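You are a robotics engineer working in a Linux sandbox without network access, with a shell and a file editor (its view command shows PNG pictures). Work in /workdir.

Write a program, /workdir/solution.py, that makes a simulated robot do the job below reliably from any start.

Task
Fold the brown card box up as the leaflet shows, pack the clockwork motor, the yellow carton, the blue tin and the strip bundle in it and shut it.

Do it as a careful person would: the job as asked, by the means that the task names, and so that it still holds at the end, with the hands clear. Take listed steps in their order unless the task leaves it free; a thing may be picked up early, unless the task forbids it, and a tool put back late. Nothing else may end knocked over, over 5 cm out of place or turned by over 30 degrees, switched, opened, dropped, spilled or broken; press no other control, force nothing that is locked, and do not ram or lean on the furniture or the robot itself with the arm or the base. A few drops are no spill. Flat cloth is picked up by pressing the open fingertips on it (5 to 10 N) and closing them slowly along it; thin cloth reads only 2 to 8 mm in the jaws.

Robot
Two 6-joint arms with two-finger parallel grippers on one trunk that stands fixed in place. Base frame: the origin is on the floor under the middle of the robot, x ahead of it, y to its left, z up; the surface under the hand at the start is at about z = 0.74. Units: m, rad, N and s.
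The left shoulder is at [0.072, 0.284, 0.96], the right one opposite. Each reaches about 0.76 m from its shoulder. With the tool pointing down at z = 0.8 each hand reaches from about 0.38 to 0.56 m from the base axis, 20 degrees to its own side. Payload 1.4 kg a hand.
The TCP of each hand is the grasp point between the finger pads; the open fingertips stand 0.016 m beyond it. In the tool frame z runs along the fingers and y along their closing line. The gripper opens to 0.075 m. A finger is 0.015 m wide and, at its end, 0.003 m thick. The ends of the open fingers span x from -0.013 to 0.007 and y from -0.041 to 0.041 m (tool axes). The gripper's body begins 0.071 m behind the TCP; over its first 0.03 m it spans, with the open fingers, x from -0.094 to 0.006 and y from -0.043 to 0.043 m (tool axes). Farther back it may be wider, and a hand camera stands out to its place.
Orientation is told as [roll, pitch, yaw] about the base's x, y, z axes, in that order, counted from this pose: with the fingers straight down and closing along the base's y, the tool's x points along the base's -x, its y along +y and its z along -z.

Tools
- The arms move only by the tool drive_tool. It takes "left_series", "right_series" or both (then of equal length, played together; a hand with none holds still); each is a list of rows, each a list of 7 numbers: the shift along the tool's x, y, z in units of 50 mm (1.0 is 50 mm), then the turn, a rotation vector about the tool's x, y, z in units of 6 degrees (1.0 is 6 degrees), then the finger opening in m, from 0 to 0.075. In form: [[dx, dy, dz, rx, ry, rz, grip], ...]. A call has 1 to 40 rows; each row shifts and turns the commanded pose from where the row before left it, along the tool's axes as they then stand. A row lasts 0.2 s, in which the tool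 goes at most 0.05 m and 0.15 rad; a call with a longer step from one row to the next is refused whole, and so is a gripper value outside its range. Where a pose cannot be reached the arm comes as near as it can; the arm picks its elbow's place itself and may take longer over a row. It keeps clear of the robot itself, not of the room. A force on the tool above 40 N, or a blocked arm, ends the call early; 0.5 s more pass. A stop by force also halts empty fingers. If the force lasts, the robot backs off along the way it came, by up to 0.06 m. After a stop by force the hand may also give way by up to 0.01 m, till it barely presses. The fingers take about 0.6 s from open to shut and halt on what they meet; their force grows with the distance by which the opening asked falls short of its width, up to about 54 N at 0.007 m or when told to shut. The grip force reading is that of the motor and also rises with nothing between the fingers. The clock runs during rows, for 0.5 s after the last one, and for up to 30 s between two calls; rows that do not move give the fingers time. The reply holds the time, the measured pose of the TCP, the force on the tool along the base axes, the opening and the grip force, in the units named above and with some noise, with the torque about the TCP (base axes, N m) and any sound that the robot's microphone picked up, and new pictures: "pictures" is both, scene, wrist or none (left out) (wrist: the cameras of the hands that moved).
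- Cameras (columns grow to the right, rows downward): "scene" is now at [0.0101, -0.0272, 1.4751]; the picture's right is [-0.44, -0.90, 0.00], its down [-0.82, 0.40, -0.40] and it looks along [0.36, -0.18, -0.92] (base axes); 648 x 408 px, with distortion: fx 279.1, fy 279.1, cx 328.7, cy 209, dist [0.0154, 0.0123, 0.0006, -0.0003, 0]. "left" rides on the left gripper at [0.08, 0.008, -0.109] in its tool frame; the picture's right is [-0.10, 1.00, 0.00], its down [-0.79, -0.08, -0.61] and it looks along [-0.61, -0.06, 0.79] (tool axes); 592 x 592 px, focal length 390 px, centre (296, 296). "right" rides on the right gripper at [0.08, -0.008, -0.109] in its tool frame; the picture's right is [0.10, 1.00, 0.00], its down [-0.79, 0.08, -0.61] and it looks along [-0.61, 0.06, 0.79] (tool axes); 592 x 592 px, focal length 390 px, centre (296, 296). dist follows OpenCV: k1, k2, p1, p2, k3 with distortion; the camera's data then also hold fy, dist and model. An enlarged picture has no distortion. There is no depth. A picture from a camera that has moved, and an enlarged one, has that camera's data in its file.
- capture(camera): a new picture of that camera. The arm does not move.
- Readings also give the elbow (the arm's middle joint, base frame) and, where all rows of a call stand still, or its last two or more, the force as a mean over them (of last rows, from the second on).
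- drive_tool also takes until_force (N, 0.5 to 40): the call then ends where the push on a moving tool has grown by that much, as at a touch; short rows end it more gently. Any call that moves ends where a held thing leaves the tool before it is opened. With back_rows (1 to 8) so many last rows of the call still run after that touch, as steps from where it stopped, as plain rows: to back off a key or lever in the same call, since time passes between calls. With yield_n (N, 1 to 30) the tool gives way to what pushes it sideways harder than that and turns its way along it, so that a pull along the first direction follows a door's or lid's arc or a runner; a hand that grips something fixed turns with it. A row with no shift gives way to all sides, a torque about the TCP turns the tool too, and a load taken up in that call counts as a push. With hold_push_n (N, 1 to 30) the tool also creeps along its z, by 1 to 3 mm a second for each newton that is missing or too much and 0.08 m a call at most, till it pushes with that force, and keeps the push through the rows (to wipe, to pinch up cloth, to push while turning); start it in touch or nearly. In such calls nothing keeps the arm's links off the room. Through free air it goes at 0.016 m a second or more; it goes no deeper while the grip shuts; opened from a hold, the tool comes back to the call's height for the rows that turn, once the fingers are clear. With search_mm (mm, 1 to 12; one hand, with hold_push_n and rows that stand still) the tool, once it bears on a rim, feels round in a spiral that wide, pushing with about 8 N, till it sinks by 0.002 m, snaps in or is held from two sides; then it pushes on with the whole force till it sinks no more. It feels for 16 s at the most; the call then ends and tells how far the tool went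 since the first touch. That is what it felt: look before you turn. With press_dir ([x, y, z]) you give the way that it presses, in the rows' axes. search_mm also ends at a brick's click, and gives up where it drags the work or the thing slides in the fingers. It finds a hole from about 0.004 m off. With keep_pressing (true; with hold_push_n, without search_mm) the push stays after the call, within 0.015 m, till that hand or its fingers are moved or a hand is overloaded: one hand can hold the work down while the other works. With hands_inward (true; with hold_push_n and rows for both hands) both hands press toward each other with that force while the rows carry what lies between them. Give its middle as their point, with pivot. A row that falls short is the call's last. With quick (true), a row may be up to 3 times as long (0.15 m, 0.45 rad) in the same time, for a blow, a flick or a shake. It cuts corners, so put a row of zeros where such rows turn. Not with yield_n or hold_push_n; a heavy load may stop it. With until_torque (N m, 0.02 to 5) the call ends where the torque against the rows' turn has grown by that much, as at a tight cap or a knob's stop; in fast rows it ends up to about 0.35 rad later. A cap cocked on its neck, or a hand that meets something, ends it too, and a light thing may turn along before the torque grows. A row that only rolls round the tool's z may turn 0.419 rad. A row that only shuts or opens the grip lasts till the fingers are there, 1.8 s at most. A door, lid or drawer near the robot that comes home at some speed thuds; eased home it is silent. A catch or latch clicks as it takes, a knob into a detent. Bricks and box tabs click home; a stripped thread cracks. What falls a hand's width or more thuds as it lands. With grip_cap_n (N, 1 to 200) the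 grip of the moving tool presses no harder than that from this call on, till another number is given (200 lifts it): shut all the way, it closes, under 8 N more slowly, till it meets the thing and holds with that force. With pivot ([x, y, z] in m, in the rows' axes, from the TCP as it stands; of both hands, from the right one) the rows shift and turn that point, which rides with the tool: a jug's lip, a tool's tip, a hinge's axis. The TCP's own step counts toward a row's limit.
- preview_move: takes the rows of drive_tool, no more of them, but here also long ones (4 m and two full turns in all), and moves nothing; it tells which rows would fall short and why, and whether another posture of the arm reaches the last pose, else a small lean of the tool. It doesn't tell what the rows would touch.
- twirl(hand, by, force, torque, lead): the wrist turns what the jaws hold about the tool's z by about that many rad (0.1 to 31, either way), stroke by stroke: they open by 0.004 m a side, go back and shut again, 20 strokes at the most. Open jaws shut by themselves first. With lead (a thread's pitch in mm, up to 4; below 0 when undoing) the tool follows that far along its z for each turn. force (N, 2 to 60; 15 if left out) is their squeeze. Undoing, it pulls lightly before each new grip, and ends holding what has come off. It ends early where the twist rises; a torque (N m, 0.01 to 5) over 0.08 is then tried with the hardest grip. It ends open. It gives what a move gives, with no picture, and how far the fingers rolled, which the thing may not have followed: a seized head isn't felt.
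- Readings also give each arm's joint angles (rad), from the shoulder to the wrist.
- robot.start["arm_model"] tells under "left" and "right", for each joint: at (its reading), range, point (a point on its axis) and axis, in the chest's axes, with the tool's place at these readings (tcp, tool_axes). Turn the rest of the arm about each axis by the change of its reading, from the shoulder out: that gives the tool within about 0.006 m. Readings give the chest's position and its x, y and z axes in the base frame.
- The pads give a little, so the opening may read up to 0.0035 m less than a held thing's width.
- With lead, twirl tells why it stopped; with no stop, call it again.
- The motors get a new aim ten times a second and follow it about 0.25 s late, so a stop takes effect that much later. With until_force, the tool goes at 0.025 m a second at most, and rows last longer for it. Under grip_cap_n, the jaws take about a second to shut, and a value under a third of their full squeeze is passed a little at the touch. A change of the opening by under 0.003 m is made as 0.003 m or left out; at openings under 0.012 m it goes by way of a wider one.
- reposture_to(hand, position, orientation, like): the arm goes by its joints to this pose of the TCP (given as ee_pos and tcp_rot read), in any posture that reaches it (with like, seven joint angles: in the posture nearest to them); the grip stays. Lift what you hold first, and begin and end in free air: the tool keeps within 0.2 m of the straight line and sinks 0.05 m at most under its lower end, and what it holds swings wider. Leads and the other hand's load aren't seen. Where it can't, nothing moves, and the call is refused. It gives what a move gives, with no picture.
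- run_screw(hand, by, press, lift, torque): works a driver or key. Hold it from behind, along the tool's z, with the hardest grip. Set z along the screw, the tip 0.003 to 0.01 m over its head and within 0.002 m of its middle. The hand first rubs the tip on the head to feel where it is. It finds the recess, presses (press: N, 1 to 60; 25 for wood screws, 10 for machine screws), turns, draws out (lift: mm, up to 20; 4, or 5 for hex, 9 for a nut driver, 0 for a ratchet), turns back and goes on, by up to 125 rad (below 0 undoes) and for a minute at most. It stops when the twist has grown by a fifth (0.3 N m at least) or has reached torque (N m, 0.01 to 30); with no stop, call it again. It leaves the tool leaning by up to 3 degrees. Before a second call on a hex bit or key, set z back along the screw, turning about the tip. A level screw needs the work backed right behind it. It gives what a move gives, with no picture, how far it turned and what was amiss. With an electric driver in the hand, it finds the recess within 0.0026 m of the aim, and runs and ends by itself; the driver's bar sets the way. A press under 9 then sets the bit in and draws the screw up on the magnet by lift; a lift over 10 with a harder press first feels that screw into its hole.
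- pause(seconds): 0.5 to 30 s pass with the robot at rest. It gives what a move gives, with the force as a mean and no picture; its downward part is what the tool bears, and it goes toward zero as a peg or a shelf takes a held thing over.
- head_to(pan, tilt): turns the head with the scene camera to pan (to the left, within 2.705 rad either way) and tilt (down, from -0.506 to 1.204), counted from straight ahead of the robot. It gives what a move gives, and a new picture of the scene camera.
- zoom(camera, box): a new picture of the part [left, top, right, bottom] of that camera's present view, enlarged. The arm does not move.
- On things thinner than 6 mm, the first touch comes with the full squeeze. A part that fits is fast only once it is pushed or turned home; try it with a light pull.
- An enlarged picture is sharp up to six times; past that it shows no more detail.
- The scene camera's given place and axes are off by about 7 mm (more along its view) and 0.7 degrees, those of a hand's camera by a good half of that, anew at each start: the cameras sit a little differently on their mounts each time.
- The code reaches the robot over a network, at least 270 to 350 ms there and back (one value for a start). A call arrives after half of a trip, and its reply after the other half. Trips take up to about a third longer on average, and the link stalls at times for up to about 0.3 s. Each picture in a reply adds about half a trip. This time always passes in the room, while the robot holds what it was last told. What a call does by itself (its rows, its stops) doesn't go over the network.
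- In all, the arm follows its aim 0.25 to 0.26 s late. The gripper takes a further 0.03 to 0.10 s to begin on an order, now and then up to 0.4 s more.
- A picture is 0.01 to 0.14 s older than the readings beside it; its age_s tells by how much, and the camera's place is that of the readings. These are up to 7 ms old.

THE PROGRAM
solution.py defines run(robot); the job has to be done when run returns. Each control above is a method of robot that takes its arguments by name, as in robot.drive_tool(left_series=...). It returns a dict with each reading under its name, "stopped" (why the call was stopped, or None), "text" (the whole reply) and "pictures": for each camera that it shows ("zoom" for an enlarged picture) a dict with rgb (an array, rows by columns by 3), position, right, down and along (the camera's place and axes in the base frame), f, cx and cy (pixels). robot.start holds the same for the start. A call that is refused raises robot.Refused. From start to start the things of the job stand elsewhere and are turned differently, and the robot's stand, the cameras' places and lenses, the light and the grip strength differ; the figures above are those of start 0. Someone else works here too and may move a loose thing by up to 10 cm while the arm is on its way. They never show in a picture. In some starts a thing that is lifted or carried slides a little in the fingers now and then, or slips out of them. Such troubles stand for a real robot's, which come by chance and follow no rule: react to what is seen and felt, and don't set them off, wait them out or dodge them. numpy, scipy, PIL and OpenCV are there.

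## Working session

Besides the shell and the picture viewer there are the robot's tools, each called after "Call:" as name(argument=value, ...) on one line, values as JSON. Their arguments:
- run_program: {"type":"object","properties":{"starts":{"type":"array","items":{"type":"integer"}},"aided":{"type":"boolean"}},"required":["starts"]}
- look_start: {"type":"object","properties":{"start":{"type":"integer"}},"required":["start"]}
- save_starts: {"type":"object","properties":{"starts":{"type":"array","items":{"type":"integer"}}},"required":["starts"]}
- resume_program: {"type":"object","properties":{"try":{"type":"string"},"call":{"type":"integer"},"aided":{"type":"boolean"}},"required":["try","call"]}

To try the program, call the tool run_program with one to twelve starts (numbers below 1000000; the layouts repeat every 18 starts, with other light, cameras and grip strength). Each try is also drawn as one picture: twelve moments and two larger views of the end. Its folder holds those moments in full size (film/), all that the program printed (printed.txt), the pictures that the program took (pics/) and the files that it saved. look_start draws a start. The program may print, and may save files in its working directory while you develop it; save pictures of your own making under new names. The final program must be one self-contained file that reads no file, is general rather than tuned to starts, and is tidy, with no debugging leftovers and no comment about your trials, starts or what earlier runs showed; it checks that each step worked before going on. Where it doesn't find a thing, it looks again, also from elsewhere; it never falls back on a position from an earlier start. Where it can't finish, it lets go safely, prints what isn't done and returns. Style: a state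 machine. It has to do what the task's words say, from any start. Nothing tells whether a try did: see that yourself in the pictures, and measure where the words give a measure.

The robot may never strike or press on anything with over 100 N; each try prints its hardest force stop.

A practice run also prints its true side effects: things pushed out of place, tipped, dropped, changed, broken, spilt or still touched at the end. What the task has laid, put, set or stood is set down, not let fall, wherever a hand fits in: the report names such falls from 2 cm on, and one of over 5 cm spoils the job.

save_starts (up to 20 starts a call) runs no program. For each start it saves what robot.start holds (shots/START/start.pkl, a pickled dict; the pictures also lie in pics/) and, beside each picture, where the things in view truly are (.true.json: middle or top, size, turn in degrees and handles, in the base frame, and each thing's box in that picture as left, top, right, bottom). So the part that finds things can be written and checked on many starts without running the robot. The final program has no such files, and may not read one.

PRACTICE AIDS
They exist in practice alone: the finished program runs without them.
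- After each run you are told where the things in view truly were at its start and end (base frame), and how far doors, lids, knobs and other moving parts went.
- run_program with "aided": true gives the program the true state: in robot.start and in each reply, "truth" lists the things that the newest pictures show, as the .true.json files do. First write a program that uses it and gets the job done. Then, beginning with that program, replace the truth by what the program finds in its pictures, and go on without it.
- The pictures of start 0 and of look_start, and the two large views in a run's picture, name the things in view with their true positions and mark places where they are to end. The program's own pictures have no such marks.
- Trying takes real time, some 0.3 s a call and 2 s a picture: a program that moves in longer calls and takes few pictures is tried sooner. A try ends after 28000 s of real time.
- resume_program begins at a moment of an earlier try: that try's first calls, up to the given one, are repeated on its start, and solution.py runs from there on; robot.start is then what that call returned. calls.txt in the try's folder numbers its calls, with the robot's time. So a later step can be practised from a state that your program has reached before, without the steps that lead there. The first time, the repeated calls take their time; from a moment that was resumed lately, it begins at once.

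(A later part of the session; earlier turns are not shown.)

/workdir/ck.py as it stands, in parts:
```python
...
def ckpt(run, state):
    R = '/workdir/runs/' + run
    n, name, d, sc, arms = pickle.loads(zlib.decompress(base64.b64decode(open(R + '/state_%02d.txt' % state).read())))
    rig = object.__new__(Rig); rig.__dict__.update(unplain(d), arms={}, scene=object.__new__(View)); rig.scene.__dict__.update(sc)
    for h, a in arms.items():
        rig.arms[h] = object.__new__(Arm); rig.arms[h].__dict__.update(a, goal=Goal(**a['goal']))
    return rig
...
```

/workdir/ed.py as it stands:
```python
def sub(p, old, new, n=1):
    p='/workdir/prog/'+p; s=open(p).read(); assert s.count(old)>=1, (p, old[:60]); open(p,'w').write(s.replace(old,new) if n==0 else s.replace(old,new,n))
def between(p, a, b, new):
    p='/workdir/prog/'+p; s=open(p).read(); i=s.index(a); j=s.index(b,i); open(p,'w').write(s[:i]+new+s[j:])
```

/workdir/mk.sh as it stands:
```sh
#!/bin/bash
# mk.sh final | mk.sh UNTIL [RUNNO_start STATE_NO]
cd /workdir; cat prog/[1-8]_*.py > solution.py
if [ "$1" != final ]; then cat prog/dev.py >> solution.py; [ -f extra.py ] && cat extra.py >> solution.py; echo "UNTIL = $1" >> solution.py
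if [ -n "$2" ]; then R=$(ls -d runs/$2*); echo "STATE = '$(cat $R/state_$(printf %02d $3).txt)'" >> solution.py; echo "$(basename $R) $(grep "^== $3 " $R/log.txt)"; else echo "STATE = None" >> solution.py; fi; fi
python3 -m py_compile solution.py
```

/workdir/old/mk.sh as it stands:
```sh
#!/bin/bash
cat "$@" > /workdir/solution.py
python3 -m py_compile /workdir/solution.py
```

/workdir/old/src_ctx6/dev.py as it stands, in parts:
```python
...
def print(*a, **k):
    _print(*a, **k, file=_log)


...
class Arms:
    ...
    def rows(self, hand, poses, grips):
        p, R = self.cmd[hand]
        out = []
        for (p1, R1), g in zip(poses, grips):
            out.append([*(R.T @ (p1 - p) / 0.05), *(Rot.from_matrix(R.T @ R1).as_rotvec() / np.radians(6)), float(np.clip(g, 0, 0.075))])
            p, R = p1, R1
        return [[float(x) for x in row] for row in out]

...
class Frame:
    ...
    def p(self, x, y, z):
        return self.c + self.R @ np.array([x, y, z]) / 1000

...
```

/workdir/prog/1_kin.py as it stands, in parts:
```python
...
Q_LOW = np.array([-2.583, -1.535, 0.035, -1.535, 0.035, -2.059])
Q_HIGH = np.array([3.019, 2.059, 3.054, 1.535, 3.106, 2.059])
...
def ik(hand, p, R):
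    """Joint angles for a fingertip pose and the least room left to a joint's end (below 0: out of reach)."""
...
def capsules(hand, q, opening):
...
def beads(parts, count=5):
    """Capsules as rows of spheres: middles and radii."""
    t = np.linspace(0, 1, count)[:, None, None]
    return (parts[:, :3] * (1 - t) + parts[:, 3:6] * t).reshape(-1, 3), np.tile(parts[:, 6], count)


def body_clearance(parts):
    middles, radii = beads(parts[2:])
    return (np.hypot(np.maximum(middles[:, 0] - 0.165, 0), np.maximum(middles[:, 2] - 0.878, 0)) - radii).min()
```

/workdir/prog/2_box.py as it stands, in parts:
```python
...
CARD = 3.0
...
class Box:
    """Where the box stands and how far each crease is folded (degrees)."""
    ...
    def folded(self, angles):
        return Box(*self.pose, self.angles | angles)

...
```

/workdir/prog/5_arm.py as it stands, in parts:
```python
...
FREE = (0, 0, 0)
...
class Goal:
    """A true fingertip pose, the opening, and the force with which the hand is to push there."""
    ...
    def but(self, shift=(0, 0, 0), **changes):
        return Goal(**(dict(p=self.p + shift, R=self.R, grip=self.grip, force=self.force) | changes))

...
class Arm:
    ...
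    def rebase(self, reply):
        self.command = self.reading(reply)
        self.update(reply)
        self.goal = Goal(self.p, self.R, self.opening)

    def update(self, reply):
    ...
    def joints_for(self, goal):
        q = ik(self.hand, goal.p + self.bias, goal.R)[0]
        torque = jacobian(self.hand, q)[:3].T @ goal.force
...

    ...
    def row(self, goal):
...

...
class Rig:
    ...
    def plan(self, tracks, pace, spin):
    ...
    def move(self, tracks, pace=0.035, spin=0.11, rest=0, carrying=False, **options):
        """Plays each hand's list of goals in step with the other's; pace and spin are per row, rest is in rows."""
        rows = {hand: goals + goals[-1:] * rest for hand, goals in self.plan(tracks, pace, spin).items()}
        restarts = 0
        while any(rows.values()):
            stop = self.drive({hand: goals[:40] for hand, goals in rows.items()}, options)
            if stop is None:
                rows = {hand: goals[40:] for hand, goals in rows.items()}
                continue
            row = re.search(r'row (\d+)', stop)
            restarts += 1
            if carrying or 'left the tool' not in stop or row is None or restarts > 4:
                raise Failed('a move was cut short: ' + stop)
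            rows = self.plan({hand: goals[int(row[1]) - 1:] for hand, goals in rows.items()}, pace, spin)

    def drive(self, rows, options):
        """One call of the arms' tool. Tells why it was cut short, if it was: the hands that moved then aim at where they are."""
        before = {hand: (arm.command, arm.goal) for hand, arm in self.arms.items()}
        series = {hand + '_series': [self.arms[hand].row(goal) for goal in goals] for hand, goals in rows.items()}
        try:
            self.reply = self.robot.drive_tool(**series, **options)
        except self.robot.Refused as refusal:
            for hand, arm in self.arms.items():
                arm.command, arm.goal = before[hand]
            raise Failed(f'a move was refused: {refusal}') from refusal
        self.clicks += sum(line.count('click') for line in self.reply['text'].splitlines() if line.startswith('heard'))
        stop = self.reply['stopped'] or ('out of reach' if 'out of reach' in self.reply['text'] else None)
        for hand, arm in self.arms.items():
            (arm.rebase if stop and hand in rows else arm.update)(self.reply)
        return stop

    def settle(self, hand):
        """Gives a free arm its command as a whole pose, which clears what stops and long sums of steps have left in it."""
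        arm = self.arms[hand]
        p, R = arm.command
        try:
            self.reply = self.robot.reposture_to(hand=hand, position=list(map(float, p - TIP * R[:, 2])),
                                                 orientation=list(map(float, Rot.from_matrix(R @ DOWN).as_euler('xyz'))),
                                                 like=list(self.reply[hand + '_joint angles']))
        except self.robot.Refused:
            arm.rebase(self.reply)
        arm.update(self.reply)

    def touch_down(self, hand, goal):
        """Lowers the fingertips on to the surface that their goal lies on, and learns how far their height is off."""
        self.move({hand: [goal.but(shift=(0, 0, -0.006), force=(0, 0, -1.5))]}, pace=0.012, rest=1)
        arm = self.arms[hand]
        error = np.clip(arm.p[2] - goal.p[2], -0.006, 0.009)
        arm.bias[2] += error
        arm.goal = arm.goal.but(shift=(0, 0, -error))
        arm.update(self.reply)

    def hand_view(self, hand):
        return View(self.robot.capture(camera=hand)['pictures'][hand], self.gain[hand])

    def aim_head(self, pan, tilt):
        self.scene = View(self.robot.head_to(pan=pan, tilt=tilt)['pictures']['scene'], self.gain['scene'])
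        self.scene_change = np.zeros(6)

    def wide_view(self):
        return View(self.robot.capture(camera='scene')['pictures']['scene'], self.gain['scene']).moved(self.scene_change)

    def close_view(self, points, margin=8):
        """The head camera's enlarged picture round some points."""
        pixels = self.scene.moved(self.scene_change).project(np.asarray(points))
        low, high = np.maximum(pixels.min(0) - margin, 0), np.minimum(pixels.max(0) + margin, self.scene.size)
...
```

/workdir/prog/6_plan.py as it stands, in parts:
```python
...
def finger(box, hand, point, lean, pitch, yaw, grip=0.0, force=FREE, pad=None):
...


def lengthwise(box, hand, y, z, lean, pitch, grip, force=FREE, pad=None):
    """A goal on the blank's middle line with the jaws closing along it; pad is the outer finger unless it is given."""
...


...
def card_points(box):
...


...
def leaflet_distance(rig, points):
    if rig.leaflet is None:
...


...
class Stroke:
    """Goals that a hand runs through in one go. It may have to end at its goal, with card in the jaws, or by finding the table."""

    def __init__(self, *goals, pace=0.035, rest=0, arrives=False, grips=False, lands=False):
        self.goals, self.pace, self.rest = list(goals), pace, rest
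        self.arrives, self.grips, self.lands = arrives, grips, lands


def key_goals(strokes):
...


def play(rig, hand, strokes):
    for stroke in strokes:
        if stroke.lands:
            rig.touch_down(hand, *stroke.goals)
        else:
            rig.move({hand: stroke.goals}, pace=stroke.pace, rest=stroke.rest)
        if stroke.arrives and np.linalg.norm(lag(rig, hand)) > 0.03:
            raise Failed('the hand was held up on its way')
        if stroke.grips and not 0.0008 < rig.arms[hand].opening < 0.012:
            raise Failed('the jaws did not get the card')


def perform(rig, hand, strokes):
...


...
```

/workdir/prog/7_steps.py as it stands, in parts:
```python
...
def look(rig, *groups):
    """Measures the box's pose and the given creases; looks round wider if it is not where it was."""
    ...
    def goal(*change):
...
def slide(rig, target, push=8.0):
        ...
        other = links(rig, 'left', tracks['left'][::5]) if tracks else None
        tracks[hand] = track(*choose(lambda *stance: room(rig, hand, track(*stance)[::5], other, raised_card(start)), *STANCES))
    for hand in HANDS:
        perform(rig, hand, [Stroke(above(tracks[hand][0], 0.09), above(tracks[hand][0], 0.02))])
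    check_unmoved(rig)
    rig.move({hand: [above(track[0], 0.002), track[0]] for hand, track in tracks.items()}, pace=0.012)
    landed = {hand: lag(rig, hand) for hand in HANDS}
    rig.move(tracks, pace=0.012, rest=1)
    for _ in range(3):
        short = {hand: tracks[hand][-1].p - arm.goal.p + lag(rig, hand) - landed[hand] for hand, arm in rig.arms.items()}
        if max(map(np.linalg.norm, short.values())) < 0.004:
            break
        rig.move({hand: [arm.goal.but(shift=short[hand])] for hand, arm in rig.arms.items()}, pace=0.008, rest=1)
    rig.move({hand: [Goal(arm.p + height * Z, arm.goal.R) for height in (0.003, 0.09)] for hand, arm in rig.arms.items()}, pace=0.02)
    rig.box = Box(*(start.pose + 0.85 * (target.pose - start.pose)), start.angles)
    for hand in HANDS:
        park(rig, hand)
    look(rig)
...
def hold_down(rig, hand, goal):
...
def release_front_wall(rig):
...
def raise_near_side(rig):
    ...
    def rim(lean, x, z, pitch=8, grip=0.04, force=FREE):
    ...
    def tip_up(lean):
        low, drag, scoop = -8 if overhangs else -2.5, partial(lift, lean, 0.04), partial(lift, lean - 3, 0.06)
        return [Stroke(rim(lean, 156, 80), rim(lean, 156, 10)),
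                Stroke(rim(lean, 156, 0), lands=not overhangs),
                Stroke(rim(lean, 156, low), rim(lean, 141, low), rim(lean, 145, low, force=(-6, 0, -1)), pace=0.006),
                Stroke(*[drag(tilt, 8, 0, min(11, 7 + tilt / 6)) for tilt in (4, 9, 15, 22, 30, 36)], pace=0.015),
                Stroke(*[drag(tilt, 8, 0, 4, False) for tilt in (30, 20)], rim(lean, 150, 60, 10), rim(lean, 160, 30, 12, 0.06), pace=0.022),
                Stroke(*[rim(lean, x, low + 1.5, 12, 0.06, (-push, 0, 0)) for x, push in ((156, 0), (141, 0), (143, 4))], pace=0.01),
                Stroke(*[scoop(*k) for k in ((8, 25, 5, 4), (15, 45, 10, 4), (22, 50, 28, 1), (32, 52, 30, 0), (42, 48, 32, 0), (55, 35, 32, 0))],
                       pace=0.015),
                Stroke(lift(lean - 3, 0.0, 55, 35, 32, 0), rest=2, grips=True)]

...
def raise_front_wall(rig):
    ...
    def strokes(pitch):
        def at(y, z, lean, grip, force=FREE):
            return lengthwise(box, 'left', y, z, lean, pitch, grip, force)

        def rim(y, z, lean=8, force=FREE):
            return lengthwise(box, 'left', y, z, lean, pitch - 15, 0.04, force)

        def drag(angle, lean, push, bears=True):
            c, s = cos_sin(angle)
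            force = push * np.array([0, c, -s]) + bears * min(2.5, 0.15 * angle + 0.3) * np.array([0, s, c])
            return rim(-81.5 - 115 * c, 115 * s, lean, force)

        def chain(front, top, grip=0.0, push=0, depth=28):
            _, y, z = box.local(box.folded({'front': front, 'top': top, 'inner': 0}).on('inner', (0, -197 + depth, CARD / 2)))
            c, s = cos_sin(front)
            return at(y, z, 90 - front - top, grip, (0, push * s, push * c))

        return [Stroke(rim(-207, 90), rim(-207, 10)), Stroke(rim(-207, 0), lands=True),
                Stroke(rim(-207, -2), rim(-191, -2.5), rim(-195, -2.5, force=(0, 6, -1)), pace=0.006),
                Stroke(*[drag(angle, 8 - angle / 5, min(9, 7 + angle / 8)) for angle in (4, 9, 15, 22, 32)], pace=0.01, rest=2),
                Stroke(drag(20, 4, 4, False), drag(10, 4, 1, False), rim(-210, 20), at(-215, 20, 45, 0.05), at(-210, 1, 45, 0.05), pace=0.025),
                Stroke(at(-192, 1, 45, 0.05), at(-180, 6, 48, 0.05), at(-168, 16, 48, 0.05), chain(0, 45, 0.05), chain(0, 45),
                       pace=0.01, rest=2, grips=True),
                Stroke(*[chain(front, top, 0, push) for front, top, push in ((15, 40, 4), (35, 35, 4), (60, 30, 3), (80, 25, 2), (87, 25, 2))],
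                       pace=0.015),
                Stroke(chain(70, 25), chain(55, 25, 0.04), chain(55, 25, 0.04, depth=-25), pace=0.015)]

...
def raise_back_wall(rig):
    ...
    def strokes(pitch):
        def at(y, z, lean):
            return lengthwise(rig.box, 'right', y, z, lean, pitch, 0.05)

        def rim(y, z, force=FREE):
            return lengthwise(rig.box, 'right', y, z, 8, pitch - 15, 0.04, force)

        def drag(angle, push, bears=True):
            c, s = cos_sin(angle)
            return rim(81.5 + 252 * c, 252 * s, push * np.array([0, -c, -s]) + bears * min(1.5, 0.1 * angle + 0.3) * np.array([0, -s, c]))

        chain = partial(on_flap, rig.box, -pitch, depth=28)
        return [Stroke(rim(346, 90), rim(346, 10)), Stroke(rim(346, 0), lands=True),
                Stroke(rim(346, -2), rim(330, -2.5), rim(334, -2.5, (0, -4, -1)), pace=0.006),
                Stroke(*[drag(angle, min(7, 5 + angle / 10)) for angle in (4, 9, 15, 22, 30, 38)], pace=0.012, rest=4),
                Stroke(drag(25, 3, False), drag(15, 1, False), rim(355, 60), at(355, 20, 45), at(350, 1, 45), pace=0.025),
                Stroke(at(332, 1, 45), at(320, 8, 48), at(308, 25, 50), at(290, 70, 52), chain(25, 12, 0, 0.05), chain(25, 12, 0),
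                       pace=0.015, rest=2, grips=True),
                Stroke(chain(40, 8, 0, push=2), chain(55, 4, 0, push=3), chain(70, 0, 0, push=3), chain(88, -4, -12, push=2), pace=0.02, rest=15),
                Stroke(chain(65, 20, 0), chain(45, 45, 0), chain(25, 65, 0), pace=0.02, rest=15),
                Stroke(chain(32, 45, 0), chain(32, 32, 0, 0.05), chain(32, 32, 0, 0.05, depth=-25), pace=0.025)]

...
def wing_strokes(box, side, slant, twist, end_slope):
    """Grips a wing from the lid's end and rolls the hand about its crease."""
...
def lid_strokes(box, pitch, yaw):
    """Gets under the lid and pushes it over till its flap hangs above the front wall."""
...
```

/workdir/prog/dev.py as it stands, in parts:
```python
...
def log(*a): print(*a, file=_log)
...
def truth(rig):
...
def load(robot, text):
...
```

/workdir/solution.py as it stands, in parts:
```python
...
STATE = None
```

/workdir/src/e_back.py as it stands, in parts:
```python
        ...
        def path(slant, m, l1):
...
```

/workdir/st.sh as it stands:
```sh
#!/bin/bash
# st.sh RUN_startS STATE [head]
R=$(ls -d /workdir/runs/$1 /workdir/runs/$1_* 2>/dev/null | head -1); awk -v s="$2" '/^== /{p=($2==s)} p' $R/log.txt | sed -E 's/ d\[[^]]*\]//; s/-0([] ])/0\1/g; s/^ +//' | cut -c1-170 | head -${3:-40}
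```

```bash
cd /workdir && cp -r prog prog_068 && python3 - <<'E'
from ed import *
sub('5_arm.py', "        self.goal = Goal(self.p, self.R, self.opening)\n", "        self.goal = Goal(self.p, self.R, self.opening * (self.opening > 0.012))\n")
sub('5_arm.py', "        restarts = 0\n", "        holds, restarts = {hand: [arm.goal] for hand, arm in self.arms.items()}, 0\n")
sub('5_arm.py', "rows = self.plan({hand: goals[int(row[1]) - 1:] for hand, goals in rows.items()}, pace, spin)", "rows = self.plan(holds | {hand: goals[int(row[1]) - 1:] for hand, goals in rows.items()}, pace, spin)")
sub('5_arm.py', "Tells why it was cut short, if it was: the hands that moved then aim at where they are.", "Tells why it was cut short, if it was: the hands then aim at where they are.")
between('5_arm.py', "        stop = self.reply['stopped'] or", "    def settle", """        stop, short = self.reply['stopped'], [hand for hand in rows if f'{hand} hand out of reach' in self.reply['text']]
        for hand, arm in self.arms.items():
            (arm.rebase if stop or hand in short else arm.update)(self.reply)
        return stop or ('out of reach' if short else None)

""")
between('5_arm.py', "    def touch_down", "    def hand_view", '''    def touch_down(self, hand, goal):
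        """Lowers the fingertips on to the surface that their goal lies on, and learns how far their height is off."""
        arm = self.arms[hand]
        for depth in (-0.002, 0.002, 0.006):
            self.move({hand: [goal.but(shift=-depth * Z, force=-1.5 * Z)]}, pace=0.012, rest=1)
            if arm.force[2] < -8:
                break
        error = np.clip(arm.p[2] - goal.p[2], -0.006, 0.009)
        arm.bias[2] += error
        arm.goal = arm.goal.but(shift=-error * Z)
        arm.update(self.reply)

    def ease_off(self, hand):
        """Raises fingertips that bear so hard on the table that they stick to it."""
        arm = self.arms[hand]
        for _ in range(4):
            if arm.force[2] > -6.5:
                break
            arm.bias[2] += 0.001
            self.move({hand: [arm.goal]}, rest=1)

''')
sub('6_plan.py', '''It may have to end at its goal, with card in the jaws, or by finding the table."""

    def __init__(self, *goals, pace=0.035, rest=0, arrives=False, grips=False, lands=False):''', '''It may have to end at its goal, with card in the jaws, on the table or skimming it."""

    def __init__(self, *goals, pace=0.035, rest=0, arrives=False, grips=False, lands=False, skims=False):''')
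sub('6_plan.py', "self.arrives, self.grips, self.lands = arrives, grips, lands", "self.arrives, self.grips, self.lands, self.skims = arrives, grips, lands, skims")
sub('6_plan.py', "        if stroke.arrives and", "        if stroke.skims:\n            rig.ease_off(hand)\n        if stroke.arrives and")
sub('7_steps.py', "rim(lean, 145, low, force=(-6, 0, -1)), pace=0.006)", "rim(lean, 145, low, force=(-6, 0, -1)), pace=0.006, skims=True)")
sub('7_steps.py', "((156, 0), (141, 0), (143, 4))], pace=0.01)", "((156, 0), (141, 0), (143, 4))], pace=0.01, skims=True)")
sub('7_steps.py', """Stroke(*[scoop(*k) for k in ((8, 25, 5, 4), (15, 45, 10, 4), (22, 50, 28, 1), (32, 52, 30, 0), (42, 48, 32, 0), (55, 35, 32, 0))],
                       pace=0.015),""", """Stroke(*[scoop(*k) for k in ((8, 15, 5, 4), (15, 22, 8, 4), (22, 32, 14, 3), (27, 41, 22, 2), (33, 48, 29, 1), (42, 48, 32, 0),
                                             (55, 35, 32, 0))], pace=0.015),""")
sub('7_steps.py', "force=(0, 6, -1)), pace=0.006)", "force=(0, 6, -1)), pace=0.006, skims=True)")
sub('7_steps.py', "(0, -4, -1)), pace=0.006)", "(0, -4, -1)), pace=0.006, skims=True)")
sub('7_steps.py', "    for _ in range(3):\n        short =", "    for _ in range(5):\n        short =")
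E
cat > extra.py <<'E'
def precise(rig, tag):
    T = truth(rig); log('  P', tag, {k: T.seen.get(k) for k in ('front', 'top', 'inner')}, rig.clicks)
def run(robot):
    rig, name = load(robot, STATE); log('== x')
    try:
        look(rig); precise(rig, 'start')
        grasp = partial(on_front_wall, rig.box, 15)
        perform(rig, 'left', [Stroke(grasp(z=110, grip=0.05), grasp(z=75, grip=0.05)), Stroke(grasp(z=35, grip=0.05), grasp(z=35, grip=0.016))])
        precise(rig, 'around')
        rig.move({'left': [grasp(z=35)]}, rest=5, grip_cap_n=10); precise(rig, 'light')
        for z, f in ((33, 6), (30, 12), (20, 14), (10, 14)):
            rig.move({'left': [grasp(z=z, force=(0, 0, -f))]}, rest=2, pace=0.012); precise(rig, 'drag %d' % f)
        rig.move({'left': [grasp(z=10, force=(0, 0, -14))]}, rest=3, grip_cap_n=25); precise(rig, 'cap25')
        rig.move({'left': [grasp(z=10, force=(0, 0, -14))]}, rest=3, grip_cap_n=200); precise(rig, 'full')
        release_front_wall(rig); precise(rig, 'free')
    except Exception: log('  !EXC', traceback.format_exc()[-600:])
E
./mk.sh 99 068_start16 10
```

```text
068_start16 == 10 press the tabs home call 397 t985
```

Call:
resume_program(try="068_start16", call=397, aided=true)

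```text
start 16: the program ran to its end; ended at 1013 s after 14 calls; force stops 0; side effects: none; picture: runs/069_start16/film.png
truly, at the start (base frame, m): brown card box middle [0.267, -0.003, 0.741], turned -161.0 degrees; clockwork motor middle [0.311, -0.465, 0.751], turned -18.0 degrees; brown card box inside top [0.267, -0.005, 0.743], turned -161.0 degrees; yellow carton middle [0.507, 0.234, 0.751], turned -34.0 degrees; blue tin middle [0.284, 0.291, 0.751], turned 38.0 degrees; strip bundle middle [0.198, -0.368, 0.748], turned -123.0 degrees; brown card box lid flap middle [0.37, -0.298, 0.741], turned to 0.0 degrees (shut 90.0, open 0.0); brown card box lid middle [0.338, -0.204, 0.741], turned to 0.0 degrees (shut 90.0, open 0.0); brown card box front wall middle [0.231, 0.1, 0.741], turned to -0.0 degrees (shut 90.0, open 0.0); brown card box left lid wing middle [0.441, -0.172, 0.741], turned to 0.0 degrees (shut 90.0, open 0.0); brown card box wall top middle [0.22, 0.129, 0.741], turned to -0.0 degrees (shut 90.0, open 0.0); brown card box left side middle [0.379, 0.037, 0.741], turned to 0.0 degrees (shut 90.0, open 0.0); brown card box left front ear middle [0.343, 0.138, 0.741], turned to -0.0 degrees (shut 90.0, open 0.0); brown card box inner wall middle [0.21, 0.158, 0.741], turned to -0.0 degrees (shut 90.0, open 0.0); brown card box right side middle [0.154, -0.043, 0.741], turned to 0.0 degrees (shut 90.0, open 0.0); brown card box right lid wing middle [0.237, -0.243, 0.741], turned to 0.0 degrees (shut 90.0, open 0.0)
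truly, at the end (base frame, m): brown card box middle [0.371, -0.042, 0.742], turned -178.0 degrees; clockwork motor middle [0.311, -0.465, 0.751], turned -18.0 degrees; brown card box inside top [0.371, -0.044, 0.743], turned -178.0 degrees; yellow carton middle [0.507, 0.234, 0.751], turned -34.0 degrees; blue tin middle [0.284, 0.291, 0.751], turned 38.0 degrees; strip bundle middle [0.198, -0.368, 0.748], turned -123.0 degrees; brown card box lid flap middle [0.382, -0.355, 0.742], turned to 0.8 degrees (shut 90.0, open 0.0); brown card box right lid wing middle [0.271, -0.263, 0.742], turned to 0.0 degrees (shut 90.0, open 0.0); brown card box lid middle [0.379, -0.256, 0.741], turned to 0.0 degrees (shut 90.0, open 0.0); brown card box left lid wing middle [0.487, -0.255, 0.742], turned to 1.2 degrees (shut 90.0, open 0.0); brown card box right back ear middle [0.277, -0.153, 0.769], turned to -11.8 degrees (shut 90.0, open 0.0); brown card box wall top middle [0.369, 0.036, 0.798], turned to 69.4 degrees (shut 90.0, open 0.0); brown card box back wall middle [0.375, -0.152, 0.742], turned to -0.1 degrees (shut 90.0, open 0.0); brown card box front wall middle [0.369, 0.039, 0.769], turned to 89.9 degrees (shut 90.0, open 0.0); brown card box inner wall middle [0.369, 0.032, 0.772], turned to 109.2 degrees (shut 90.0, open 0.0); brown card box left back ear middle [0.483, -0.141, 0.769], turned to -33.4 degrees (shut 90.0, open 0.0)
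truly, parts that move: brown card box lid flap turns from 90 (shut) to 0 (open) degrees: 0 at the start, 0 to 0.9 on the way, 0.8 at the end; brown card box lid turns from 90 (shut) to 0 (open) degrees: 0 at the start, -0.6 to 0 on the way, 0 at the end; brown card box front wall turns from 90 (shut) to 0 (open) degrees: -0 at the start, -6 to 90.5 on the way, 89.9 at the end; brown card box left lid wing turns from 90 (shut) to 0 (open) degrees: 0 at the start, 0 to 1.4 on the way, 1.2 at the end; brown card box wall top turns from 90 (shut) to 0 (open) degrees: -0 at the start, -0 to 96.8 on the way, 69.4 at the end; brown card box left side turns from 90 (shut) to 0 (open) degrees: 0 at the start, 0 to 155.5 on the way, 89.9 at the end; brown card box left front ear turns from 90 (shut) to 0 (open) degrees: -0 at the start, -58.5 to 151 on the way, 89.6 at the end; brown card box inner wall turns from 90 (shut) to 0 (open) degrees: -0 at the start, -0 to 109.5 on the way, 109.2 at the end
```

```bash
cd /workdir && ls runs | tail -3 && cat runs/069_start16/log.txt | cut -c1-150
```

```text
068_start2
068_start8
069_start16
== x
  look 398 [372. -37. 182.]  m2 | -0 0 0 
  P start {'front': 89.8, 'top': 69.6, 'inner': 108.7} 0
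    ~ 399 l[14 -79 110]e[1 -1 1]F[-0 0 -1]o50.2 | -0 0 0 
    . 400 l[13 -77 79]e[-0 1 4]F[-1 0 -2]o50.2 | -0 0 0 
    . 401 l[13 -76 37]e[0 2 3]F[-0 0 -1]o16.3 | -0 0 0 
  P around {'front': 89.8, 'top': 69.6, 'inner': 108.7} 0
    . 402 l[13 -77 36]e[0 1 2]F[-0 -0 -1]o9.0 | -0 -1 0 BW-0
  P light {'front': 89.8, 'top': 69.6, 'inner': 108.7} 0
    . 403 l[12 -76 37]e[-1 2 5]F[-0 0 -8]o9.0 | -0 -1 0 
  P drag 6 {'front': 89.9, 'top': 69.5, 'inner': 108.8} 0
    . 404 l[11 -76 38]e[-2 2 9]F[-1 1 -16]o9.0 | -0 -1 0 
  P drag 12 {'front': 89.9, 'top': 69.5, 'inner': 108.9} 0
    . 405 l[11 -76 39]e[-2 2 19]F[-2 2 -23]o9.0 | -0 -1 0 
  P drag 14 {'front': 89.9, 'top': 69.5, 'inner': 109.0} 0
    . 406 l[12 -77 35]e[-1 1 26]F[-3 2 -27]o9.0 | -0 -1 0 
  P drag 14 {'front': 89.9, 'top': 69.5, 'inner': 109.0} 0
    . 407 l[12 -77 35]e[-1 1 26]F[-3 2 -27]o9.0 | -0 -1 0 
  P cap25 {'front': 89.9, 'top': 69.5, 'inner': 109.0} 0
    . 408 l[12 -77 35]e[-1 1 26]F[-3 2 -27]o9.0 | -0 -1 0 
  P full {'front': 89.9, 'top': 69.5, 'inner': 109.1} 0
    . 409 l[13 -79 89]e[0 -1 0]F[-0 0 -0]o34.9 | -0 -1 0 
    ~ 410 l[26 -398 288]e[1 -0 -2]F[0 0 1]o34.9 | -0 -1 0 
    s l -1 0 -2 -> 0 1 -1
  P free {'front': 89.9, 'top': 69.4, 'inner': 109.2} 0
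```

```bash
cd /workdir && cat > extra.py <<'E'
def precise(rig, tag):
    T = truth(rig); log('  P', tag, [T.seen.get(k) for k in ('front', 'top', 'inner')], rig.clicks)
def run(robot):
    rig, name = load(robot, STATE); log('== x')
    try:
        look(rig); precise(rig, 'start'); box = rig.box
        hold = finger(box, 'right', (-15, 45, CARD), 30, 0, 90, force=(0, 0, -17)); hold_down(rig, 'right', hold)
        at = lambda y, z, f=FREE, grip=0.036: lengthwise(box, 'left', y, z, 3, 15, grip, f, Y)
        perform(rig, 'left', [Stroke(at(-60, 110), at(-60, 70)), Stroke(at(-60, 12), at(-72, 12), pace=0.015)])
        for n, d in ((4, 0), (8, 0), (12, 0), (16, 0), (16, 5), (16, 10), (16, 16)):
            rig.move({'left': [at(-73, 11, (0, -n, -d))], 'right': [hold.but(force=box.R @ [0, 0.7 * n, -17])]}, rest=2, pace=0.012); precise(rig, 'push %d %d' % (n, d))
        rig.move({'left': [at(-70, 11), at(-60, 14), at(-60, 90)], 'right': [hold]}, pace=0.02); precise(rig, 'free')
    except Exception: log('  !EXC', traceback.format_exc()[-600:])
E
./mk.sh 99 068_start16 10
```

```text
068_start16 == 10 press the tabs home call 397 t985
```

Call:
resume_program(try="068_start16", call=397, aided=true)

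```text
start 16: the program ran to its end; ended at 1019 s after 16 calls; force stops 0; side effects: spares box is still touched; picture: runs/070_start16/film.png
truly, at the start (base frame, m): brown card box middle [0.267, -0.003, 0.741], turned -161.0 degrees; clockwork motor middle [0.311, -0.465, 0.751], turned -18.0 degrees; brown card box inside top [0.267, -0.005, 0.743], turned -161.0 degrees; yellow carton middle [0.507, 0.234, 0.751], turned -34.0 degrees; blue tin middle [0.284, 0.291, 0.751], turned 38.0 degrees; strip bundle middle [0.198, -0.368, 0.748], turned -123.0 degrees; brown card box lid flap middle [0.37, -0.298, 0.741], turned to 0.0 degrees (shut 90.0, open 0.0); brown card box lid middle [0.338, -0.204, 0.741], turned to 0.0 degrees (shut 90.0, open 0.0); brown card box front wall middle [0.231, 0.1, 0.741], turned to -0.0 degrees (shut 90.0, open 0.0); brown card box left lid wing middle [0.441, -0.172, 0.741], turned to 0.0 degrees (shut 90.0, open 0.0); brown card box wall top middle [0.22, 0.129, 0.741], turned to -0.0 degrees (shut 90.0, open 0.0); brown card box left side middle [0.379, 0.037, 0.741], turned to 0.0 degrees (shut 90.0, open 0.0); brown card box left front ear middle [0.343, 0.138, 0.741], turned to -0.0 degrees (shut 90.0, open 0.0); brown card box inner wall middle [0.21, 0.158, 0.741], turned to -0.0 degrees (shut 90.0, open 0.0); brown card box right side middle [0.154, -0.043, 0.741], turned to 0.0 degrees (shut 90.0, open 0.0); brown card box right lid wing middle [0.237, -0.243, 0.741], turned to 0.0 degrees (shut 90.0, open 0.0)
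truly, at the end (base frame, m): brown card box middle [0.37, -0.042, 0.741], turned -178.0 degrees; brown card box inside top [0.371, -0.044, 0.743], turned -178.0 degrees; yellow carton middle [0.507, 0.234, 0.751], turned -34.0 degrees; blue tin middle [0.284, 0.291, 0.751], turned 38.0 degrees; strip bundle middle [0.198, -0.368, 0.748], turned -123.0 degrees; brown card box wall top middle [0.368, 0.036, 0.798], turned to 69.5 degrees (shut 90.0, open 0.0); brown card box back wall middle [0.373, -0.151, 0.741], turned to 0.0 degrees (shut 90.0, open 0.0); brown card box inner wall middle [0.368, 0.032, 0.772], turned to 109.0 degrees (shut 90.0, open 0.0); brown card box front wall middle [0.368, 0.039, 0.769], turned to 89.8 degrees (shut 90.0, open 0.0); brown card box right front ear middle [0.306, 0.034, 0.769], turned to 89.6 degrees (shut 90.0, open 0.0); brown card box left front ear middle [0.43, 0.038, 0.769], turned to 89.6 degrees (shut 90.0, open 0.0); brown card box left side middle [0.462, -0.04, 0.769], turned to 89.9 degrees (shut 90.0, open 0.0); brown card box left back ear middle [0.481, -0.142, 0.769], turned to -33.4 degrees (shut 90.0, open 0.0); brown card box right side middle [0.279, -0.045, 0.769], turned to 89.3 degrees (shut 90.0, open 0.0); brown card box right back ear middle [0.276, -0.152, 0.769], turned to -11.8 degrees (shut 90.0, open 0.0); brown card box lid middle [0.376, -0.255, 0.741], turned to -0.0 degrees (shut 90.0, open 0.0)
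truly, parts that move: brown card box lid flap turns from 90 (shut) to 0 (open) degrees: 0 at the start, 0 to 0.8 on the way, 0.8 at the end; brown card box lid turns from 90 (shut) to 0 (open) degrees: 0 at the start, 0 to 0 on the way, -0 at the end; brown card box front wall turns from 90 (shut) to 0 (open) degrees: -0 at the start, -0 to 89.8 on the way, 89.8 at the end; brown card box left lid wing turns from 90 (shut) to 0 (open) degrees: 0 at the start, 0 to 1.2 on the way, 1.2 at the end; brown card box wall top turns from 90 (shut) to 0 (open) degrees: -0 at the start, -0 to 69.6 on the way, 69.5 at the end; brown card box left side turns from 90 (shut) to 0 (open) degrees: 0 at the start, 0 to 89.9 on the way, 89.9 at the end; brown card box left front ear turns from 90 (shut) to 0 (open) degrees: -0 at the start, -0 to 89.6 on the way, 89.6 at the end; brown card box inner wall turns from 90 (shut) to 0 (open) degrees: -0 at the start, -0 to 109 on the way, 109 at the end
```

```bash
cd /workdir && cat $(ls -d runs/* | tail -1)/log.txt | cut -c1-150
```

```text
== x
  look 398 [372. -37. 182.]  m2 | -0 0 0 
  P start [89.8, 69.6, 108.7] 0
    ~ 399 r[-15 41 98]e[-0 0 2]F[-0 -0 -1] | -0 0 0 
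    . 400 r[-17 41 25]e[-2 0 4]F[-0 -1 -2] | -0 0 0 
    . 402 r[-7 47 1]e[8 7 -4]F[-0 -1 -17] | -0 0 0 
    ~ 403 l[-2 -75 113]e[3 4 3]F[-1 -0 -1]o36.2 | -0 0 0 
    . 404 l[-5 -75 74]e[-0 3 4]F[-0 0 -1]o36.2 | -0 0 0 
    . 405 l[-5 -88 13]e[-0 3 0]F[-0 -0 0]o36.2 | -0 0 0 
    . 406 l[-6 -87 12]e[-1 4 1]F[0 -4 0]o36.8 r[-6 47 1]e[9 7 -5]F[-0 2 -17] | -0 0 0 
  P push 4 0 [89.8, 69.6, 108.5] 0
    . 407 l[-7 -87 13]e[-2 4 2]F[0 -8 -0]o37.1 r[-5 47 1]e[10 7 -5]F[-0 5 -17] | -0 0 0 
  P push 8 0 [89.8, 69.6, 108.5] 0
    . 408 l[-8 -85 14]e[-3 6 2]F[0 -13 -0]o37.4 r[-5 47 0]e[10 6 -5]F[-0 8 -16] | -0 0 0 
  P push 12 0 [89.8, 69.6, 108.5] 0
    . 409 l[-9 -84 14]e[-4 7 2]F[0 -17 0]o37.8 r[-5 47 0]e[10 7 -5]F[-0 11 -17] | -0 -1 0 
  P push 16 0 [89.8, 69.6, 108.6] 0
    . 410 l[-8 -86 13]e[-3 6 2]F[0 -17 -5]o37.8 r[-5 48 0]e[10 7 -5]F[-0 11 -16] | -0 -1 0 
  P push 16 5 [89.8, 69.6, 108.7] 0
    . 411 l[-9 -85 13]e[-4 6 2]F[1 -17 -10]o37.8 r[-5 48 0]e[10 7 -5]F[-0 11 -17] | -0 -1 0 
  P push 16 10 [89.8, 69.6, 108.7] 0
    . 412 l[-10 -84 7]e[-5 7 -4]F[1 -18 -12]o37.8 r[-5 48 0]e[10 7 -5]F[-0 11 -17] | 1 -1 0 
  P push 16 16 [89.8, 69.6, 108.8] 0
    . 413 l[-4 -82 87]e[1 -4 -4]F[0 -0 1]o36.2 r[-7 48 1]e[8 8 -5]F[-0 -1 -17] | 1 -1 0 
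  P free [89.8, 69.5, 109.0] 0
```

```bash
cd /workdir && sed -i "s/lengthwise(box, 'left', y, z, 3, 15, grip, f, Y)/lengthwise(box, 'left', y, z, -8, 15, grip, f, Y)/; s/grip=0.036/grip=0.04/; s/at(-60, 110), at(-60, 70)/at(-62, 110), at(-62, 70)/" extra.py && ./mk.sh 99 068_start16 10
```

```text
068_start16 == 10 press the tabs home call 397 t985
```

Call:
resume_program(try="068_start16", call=397, aided=true)

```text
start 16: the program ran to its end; ended at 1019 s after 16 calls; force stops 0; side effects: spares box is still touched; picture: runs/071_start16/film.png
truly, at the start (base frame, m): brown card box middle [0.267, -0.003, 0.741], turned -161.0 degrees; clockwork motor middle [0.311, -0.465, 0.751], turned -18.0 degrees; brown card box inside top [0.267, -0.005, 0.743], turned -161.0 degrees; yellow carton middle [0.507, 0.234, 0.751], turned -34.0 degrees; blue tin middle [0.284, 0.291, 0.751], turned 38.0 degrees; strip bundle middle [0.198, -0.368, 0.748], turned -123.0 degrees; brown card box lid flap middle [0.37, -0.298, 0.741], turned to 0.0 degrees (shut 90.0, open 0.0); brown card box lid middle [0.338, -0.204, 0.741], turned to 0.0 degrees (shut 90.0, open 0.0); brown card box front wall middle [0.231, 0.1, 0.741], turned to -0.0 degrees (shut 90.0, open 0.0); brown card box left lid wing middle [0.441, -0.172, 0.741], turned to 0.0 degrees (shut 90.0, open 0.0); brown card box wall top middle [0.22, 0.129, 0.741], turned to -0.0 degrees (shut 90.0, open 0.0); brown card box left side middle [0.379, 0.037, 0.741], turned to 0.0 degrees (shut 90.0, open 0.0); brown card box left front ear middle [0.343, 0.138, 0.741], turned to -0.0 degrees (shut 90.0, open 0.0); brown card box inner wall middle [0.21, 0.158, 0.741], turned to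 -0.0 degrees (shut 90.0, open 0.0); brown card box right side middle [0.154, -0.043, 0.741], turned to 0.0 degrees (shut 90.0, open 0.0); brown card box right lid wing middle [0.237, -0.243, 0.741], turned to 0.0 degrees (shut 90.0, open 0.0)
truly, at the end (base frame, m): brown card box middle [0.37, -0.042, 0.741], turned -178.0 degrees; brown card box inside top [0.371, -0.044, 0.743], turned -178.0 degrees; yellow carton middle [0.507, 0.234, 0.751], turned -34.0 degrees; blue tin middle [0.284, 0.291, 0.751], turned 38.0 degrees; strip bundle middle [0.198, -0.368, 0.748], turned -123.0 degrees; brown card box wall top middle [0.368, 0.036, 0.797], turned to 80.1 degrees (shut 90.0, open 0.0); brown card box back wall middle [0.373, -0.152, 0.741], turned to 0.0 degrees (shut 90.0, open 0.0); brown card box inner wall middle [0.369, 0.032, 0.771], turned to 99.0 degrees (shut 90.0, open 0.0); brown card box front wall middle [0.368, 0.04, 0.769], turned to 89.6 degrees (shut 90.0, open 0.0); brown card box right front ear middle [0.306, 0.034, 0.769], turned to 89.6 degrees (shut 90.0, open 0.0); brown card box left side middle [0.462, -0.04, 0.769], turned to 89.9 degrees (shut 90.0, open 0.0); brown card box left front ear middle [0.431, 0.038, 0.769], turned to 89.6 degrees (shut 90.0, open 0.0); brown card box left back ear middle [0.481, -0.142, 0.769], turned to -33.4 degrees (shut 90.0, open 0.0); brown card box right side middle [0.279, -0.045, 0.769], turned to 89.4 degrees (shut 90.0, open 0.0); brown card box right back ear middle [0.276, -0.152, 0.769], turned to -11.8 degrees (shut 90.0, open 0.0); brown card box lid middle [0.376, -0.255, 0.741], turned to -0.0 degrees (shut 90.0, open 0.0)
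truly, parts that move: brown card box lid flap turns from 90 (shut) to 0 (open) degrees: 0 at the start, 0 to 0.8 on the way, 0.8 at the end; brown card box lid turns from 90 (shut) to 0 (open) degrees: 0 at the start, 0 to 0 on the way, -0 at the end; brown card box front wall turns from 90 (shut) to 0 (open) degrees: -0 at the start, -0 to 89.9 on the way, 89.6 at the end; brown card box left lid wing turns from 90 (shut) to 0 (open) degrees: 0 at the start, 0 to 1.2 on the way, 1.2 at the end; brown card box wall top turns from 90 (shut) to 0 (open) degrees: -0 at the start, -0 to 80.2 on the way, 80.1 at the end; brown card box left side turns from 90 (shut) to 0 (open) degrees: 0 at the start, 0 to 89.9 on the way, 89.9 at the end; brown card box left front ear turns from 90 (shut) to 0 (open) degrees: -0 at the start, -0 to 89.6 on the way, 89.6 at the end; brown card box inner wall turns from 90 (shut) to 0 (open) degrees: -0 at the start, -0 to 109.4 on the way, 99 at the end
```

```bash
cd /workdir && cat $(ls -d runs/* | tail -1)/log.txt | cut -c1-150 | tail -19
```

```text
    . 404 l[-5 -79 76]e[-0 3 2]F[-0 -0 -1]o39.4 | -0 0 0 
    . 405 l[-4 -90 15]e[1 2 -1]F[-0 -0 0]o39.4 | -0 0 0 
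    . 406 l[-4 -90 15]e[1 3 -0]F[-0 -5 0]o39.7 r[-6 48 1]e[9 7 -5]F[-0 2 -17] | -0 0 0 
  P push 4 0 [89.8, 69.6, 108.5] 0
    . 407 l[-5 -89 15]e[-1 4 0]F[-0 -9 0]o40.0 r[-5 47 1]e[10 7 -5]F[-0 5 -17] | -0 0 0 
  P push 8 0 [89.8, 69.6, 108.6] 0
    . 408 l[-7 -89 15]e[-2 3 0]F[0 -13 0]o40.3 r[-4 47 -0]e[11 7 -6]F[-0 8 -16] | -0 0 0 
  P push 12 0 [89.9, 70.7, 109.4] 0
    . 409 l[-8 -88 16]e[-3 5 1]F[0 -17 0]o40.6 r[-4 48 0]e[11 7 -5]F[-0 11 -17] | -0 -1 0 WT72
  P push 16 0 [89.9, 71.5, 108.7] 0
    . 410 l[-6 -89 15]e[-2 3 -0]F[0 -17 -4]o40.6 r[-4 48 0]e[11 7 -5]F[-0 11 -17] | -0 -1 0 WT74 IW107
  P push 16 5 [89.8, 73.5, 106.7] 0
    . 411 l[-7 -89 11]e[-2 4 -4]F[1 -17 -7]o40.3 r[-4 48 0]e[11 7 -5]F[-0 11 -17] | -0 -1 0 WT80 IW101
  P push 16 10 [89.7, 79.8, 100.6] 0
    . 412 l[-7 -89 7]e[-2 4 -8]F[1 -17 -11]o40.3 r[-4 48 0]e[11 7 -5]F[-0 11 -17] | 1 -1 0 
  # heard: click, click
  P push 16 16 [89.7, 80.2, 100.1] 2
    . 413 l[-2 -83 89]e[3 -3 -5]F[0 -0 2]o39.4 r[-5 48 1]e[10 7 -5]F[-0 -1 -17] | 1 -1 0 IW99
  P free [89.6, 80.1, 99.0] 2
```

```bash
cd /workdir && rm extra.py
for r in 065_start5 068_start1 068_start0 068_start16; do echo $r; for s in 11 12 13 14 15 16 17 22; do ./st.sh $r $s 200 | grep -E "choose (arrange|turn|shut)|FAIL" | sed 's/choose //; s/ [0-9.]*s$//' | tr '\n' ';'; echo -n " || "; done; echo; done; python3 sumlog.py 068 | grep -A1 -E "start(0|16)$" | grep -o "11: .*" | cut -c1-900
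```

```text
065_start5
arrange [40, 45, 10, 90] 19;arrange [15] 44; || arrange [15] 37;arrange [15] 73; || turn_tray [0.43, 0.035, 170] 33;turn_tray [15] 98; || arrange [8, 30, 55] 27;arrange [15] 92; || arrange [8, 0, 70] 19;arrange [15] 93; || arrange [-15] 55;arrange [15] 67; ||  ||  || 
068_start1
arrange [36, 36, 10, 90] 36;arrange [15] 38; || arrange [36, 36, 10, 90] 34;arrange [15] 23; || arrange [15] 28;arrange [15] 64; || turn_tray [0.43, 0.035, 160] 31;turn_tray [15] 88; || arrange [8, 30, 70] 6;arrange [15] 95; || arrange [8, 0, 55] 32;arrange [15] 95; || arrange [-15] 46;arrange [15] 71; || !arrange:rbody@1 [-8, 50] -7;arrange [12] 34; || 
068_start0
arrange [36, 36, 10, 90] 36;arrange [15] 39; || arrange [36, 28, 10, 90] 15;arrange:larm@0 [25] 3; || arrange [15] 14;arrange [15] 40; || turn_tray [0.43, 0.07, 150] 8;turn_tray [15] 60; || !arrange:rbody@1 [8, 0, 55] -6;arrange [15] 47;!FAIL fold the near wing a move was cut short: out of reach;!arrange:rbody@1 [8, 0, 55] -6;arrange [15] 47;!FAIL fold the near wing a move was cut short: out of reach;!arrange:rbody@1 [8, 0, 55] -6;arrange [15] 48;!FAIL fold the near wing a move was cut short: out of reach;!arrange:rbody@1 [8, 0, 55] -6;arrange [15] 48;!FAIL fold the near wing a move was cut short: out of reach;!arrange:rbody@1 [8, 0, 55] -6;arrange [15] 48;!FAIL fold the near wing a move was cut short: out of reach; ||  ||  ||  || 
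068_start16
arrange [36, 36, 10, 90] 30;arrange [15] 19; || arrange [36, 36, 20, 90] 17;arrange [-5] 20; || arrange [15] 38;arrange [15] 20; || turn_tray [0.39, 0.035, 160] 20;turn_tray [15] 40; || !arrange:rbody@1 [8, 15, 55] -6;arrange [15] 73;!FAIL fold the near wing a move was cut short: out of reach;!arrange:rbody@1 [8, 15, 55] -6;arrange [15] 74;!FAIL fold the near wing a move was cut short: out of reach;!arrange:rbody@1 [8, 15, 55] -6;arrange [15] 74;!FAIL fold the near wing a move was cut short: out of reach;!arrange:rbody@1 [8, 15, 55] -6;arrange [15] 74;!FAIL fold the near wing a move was cut short: out of reach;!arrange:rbody@1 [8, 15, 55] -6;arrange [15] 75;!FAIL fold the near wing a move was cut short: out of reach; ||  ||  ||  || 
11: NBE-12 > NBE92 || 12: FBE-12 > FBE109 || 13: BW0 LID-0 > BW20 LID29 || 15: BW20 LID29 NWG0 > !choose arrange:rbody@1 [8, 0, 55] -6 0.3s > # right hand out of reach, approached as far as the arm can: row 4 (row 4: the arm would meet the ro > !FAIL fold the near wing a move was cut short: out of reach > BW20 LID28 NWG1 > !choose arrange:rbody@1 [8, 0, 55] -6 0.3s > # right hand out of reach, approached as far as the arm can: row 3 (row 3: the arm would meet the ro > !FAIL fold the near wing a move was cut short: out of reach > BW16 LID32 NWG4 > !choose arrange:rbody@1 [8, 0, 55] -6 0.3s > # right hand out of reach, approached as far as the arm can: row 3 (row 3: the arm would meet the ro > !FAIL fold the near wing a move was cut short: out of reach > BW16 LID32 NWG4 > !choose arrange:rbody@1 [8, 0, 55] -6 0.3s > # right hand out of reach, approached as far as the arm can: row 3 (row 3:
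11: NBE-12 > NBE86 || 12: FBE-30 > FBE95 || 13: BW0 LID0 > BW17 LID31 || 15: BW17 LID29 NWG4 > !choose arrange:rbody@1 [8, 15, 55] -6 0.3s > # right hand out of reach, approached as far as the arm can: row 3 (row 3: the arm would meet the ro > !FAIL fold the near wing a move was cut short: out of reach > BW17 LID28 NWG4 > !choose arrange:rbody@1 [8, 15, 55] -6 0.3s > # right hand out of reach, approached as far as the arm can: row 3 (row 3: the arm would meet the ro > !FAIL fold the near wing a move was cut short: out of reach > BW17 LID28 NWG4 > !choose arrange:rbody@1 [8, 15, 55] -6 0.3s > # right hand out of reach, approached as far as the arm can: row 3 (row 3: the arm would meet the ro > !FAIL fold the near wing a move was cut short: out of reach > BW17 LID28 NWG4 > !choose arrange:rbody@1 [8, 15, 55] -6 0.3s > # right hand out of reach, approached as far as the arm can: row 3 (row 
```

```bash
cd /workdir && python3 - <<'E'
from ed import *
sub('1_kin.py', """    return (np.hypot(np.maximum(middles[:, 0] - 0.165, 0), np.maximum(middles[:, 2] - 0.878, 0)) - radii).min()""",
"""    gaps = middles[:, ::2] - (0.165, 0.878)
    return (np.linalg.norm(np.maximum(gaps, 0), axis=1) + np.minimum(gaps.max(1), 0) - radii).min()""")
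E
cat > /tmp/e3.py <<'E'
import sys; sys.path.insert(0,'/workdir')
from ck import *
import itertools
def terms(rig,hand,goals):
    arm=rig.arms[hand]; W=[]
    for k,g in enumerate(goals):
        told,(lies,play)=arm.joints_for(g),ik(hand,g.p,g.R); lim=np.minimum(told-Q_LOW,Q_HIGH-told); T,L=capsules(hand,told,g.grip),capsules(hand,lies,g.grip); (w,z)=beads(L[2:],9)
        d={'J%d'%(lim.argmin()+1):.15*lim.min(),'play':.15*play,'body':min(body_clearance(T),body_clearance(L)),'leaf':(leaflet_distance(rig,w)-z).min()}
        n=min(d,key=d.get); W.append((round(d[n]*1000),'%s@%d'%(n,k)))
    return min(W)
rig = ckpt('068_start16', 15); A=rig.box.angles; print(rig.leaflet.pose, A['back'],A['lid'])
for yaw in (150,160,170,180,190):
  for y in (-0.06,0.04,0.14):
    # farthest x that the leaflet allows
    for x in np.arange(0.47,0.3,-0.005):
        box=Box(x,y,yaw,A)
        if leaflet_distance(rig,card_points(box)).min()>0.008: break
    best=max((terms(rig,'right',key_goals(wing_strokes(box,'near',*w))),w) for w in itertools.product((0,8,16),(0,15,30,45),(40,55,70)))
    b2=max((terms(rig,'right',key_goals(wing_strokes(box,'far',*w))),w) for w in itertools.product((8,16),(0,15,30),(40,55,70)))
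    b3=max((terms(rig,'right',key_goals(lid_strokes(box.folded({'back':6,'lid':9}),*w))),w) for w in itertools.product((12,22,2,-8),(0,25,50,90,-25)))
    print(yaw,y,'%.3f'%x,best,b2,b3)
E
python3 /tmp/e3.py
```

```text
[ 0.53 -0.05 -4.5 ] 17.0 31.0
150 -0.06 0.400 ((-18, 'body@1'), (0, 45, 70)) ((51, 'play@0'), (16, 30, 70)) ((-26, 'body@1'), (-8, 90))
150 0.04 0.410 ((-9, 'body@0'), (0, 45, 70)) ((76, 'J6@3'), (8, 0, 55)) ((-19, 'body@0'), (2, 90))
150 0.14 0.435 ((6, 'body@1'), (0, 45, 70)) ((61, 'leaf@1'), (8, 30, 40)) ((-1, 'body@0'), (2, 90))
160 -0.06 0.405 ((0, 'body@1'), (8, 45, 70)) ((17, 'play@0'), (16, 30, 70)) ((14, 'body@1'), (-8, -25))
160 0.04 0.415 ((12, 'body@1'), (0, 45, 70)) ((28, 'leaf@1'), (8, 15, 55)) ((61, 'body@0'), (-8, 90))
160 0.14 0.440 ((32, 'body@1'), (0, 45, 70)) ((-10, 'leaf@1'), (8, 30, 40)) ((49, 'body@1'), (-8, -25))
170 -0.06 0.420 ((-19, 'J6@0'), (16, 45, 70)) ((-24, 'J6@3'), (8, 30, 70)) ((60, 'J6@0'), (22, 50))
170 0.04 0.425 ((42, 'body@1'), (8, 45, 70)) ((-21, 'J6@3'), (8, 30, 40)) ((91, 'body@0'), (12, 50))
170 0.14 0.430 ((51, 'body@1'), (0, 45, 70)) ((-61, 'leaf@1'), (8, 30, 70)) ((77, 'play@1'), (12, 90))
180 -0.06 0.385 ((-66, 'play@1'), (0, 0, 70)) ((-52, 'play@0'), (8, 30, 70)) ((34, 'play@0'), (22, 25))
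180 0.04 0.395 ((18, 'J6@0'), (16, 45, 70)) ((-41, 'leaf@1'), (8, 15, 55)) ((90, 'J5@0'), (22, 50))
180 0.14 0.400 ((53, 'body@1'), (8, 45, 70)) ((-75, 'leaf@1'), (16, 30, 55)) ((82, 'leaf@1'), (22, 50))
190 -0.06 0.360 ((-48, 'J6@5'), (16, 0, 70)) ((-77, 'J6@3'), (8, 30, 70)) ((4, 'play@0'), (22, 50))
190 0.04 0.370 ((-37, 'J6@0'), (16, 45, 70)) ((-71, 'leaf@2'), (8, 30, 55)) ((61, 'leaf@5'), (22, 50))
190 0.14 0.375 ((28, 'J6@0'), (16, 45, 55)) ((-83, 'play@0'), (8, 30, 40)) ((29, 'leaf@1'), (12, 90))
```

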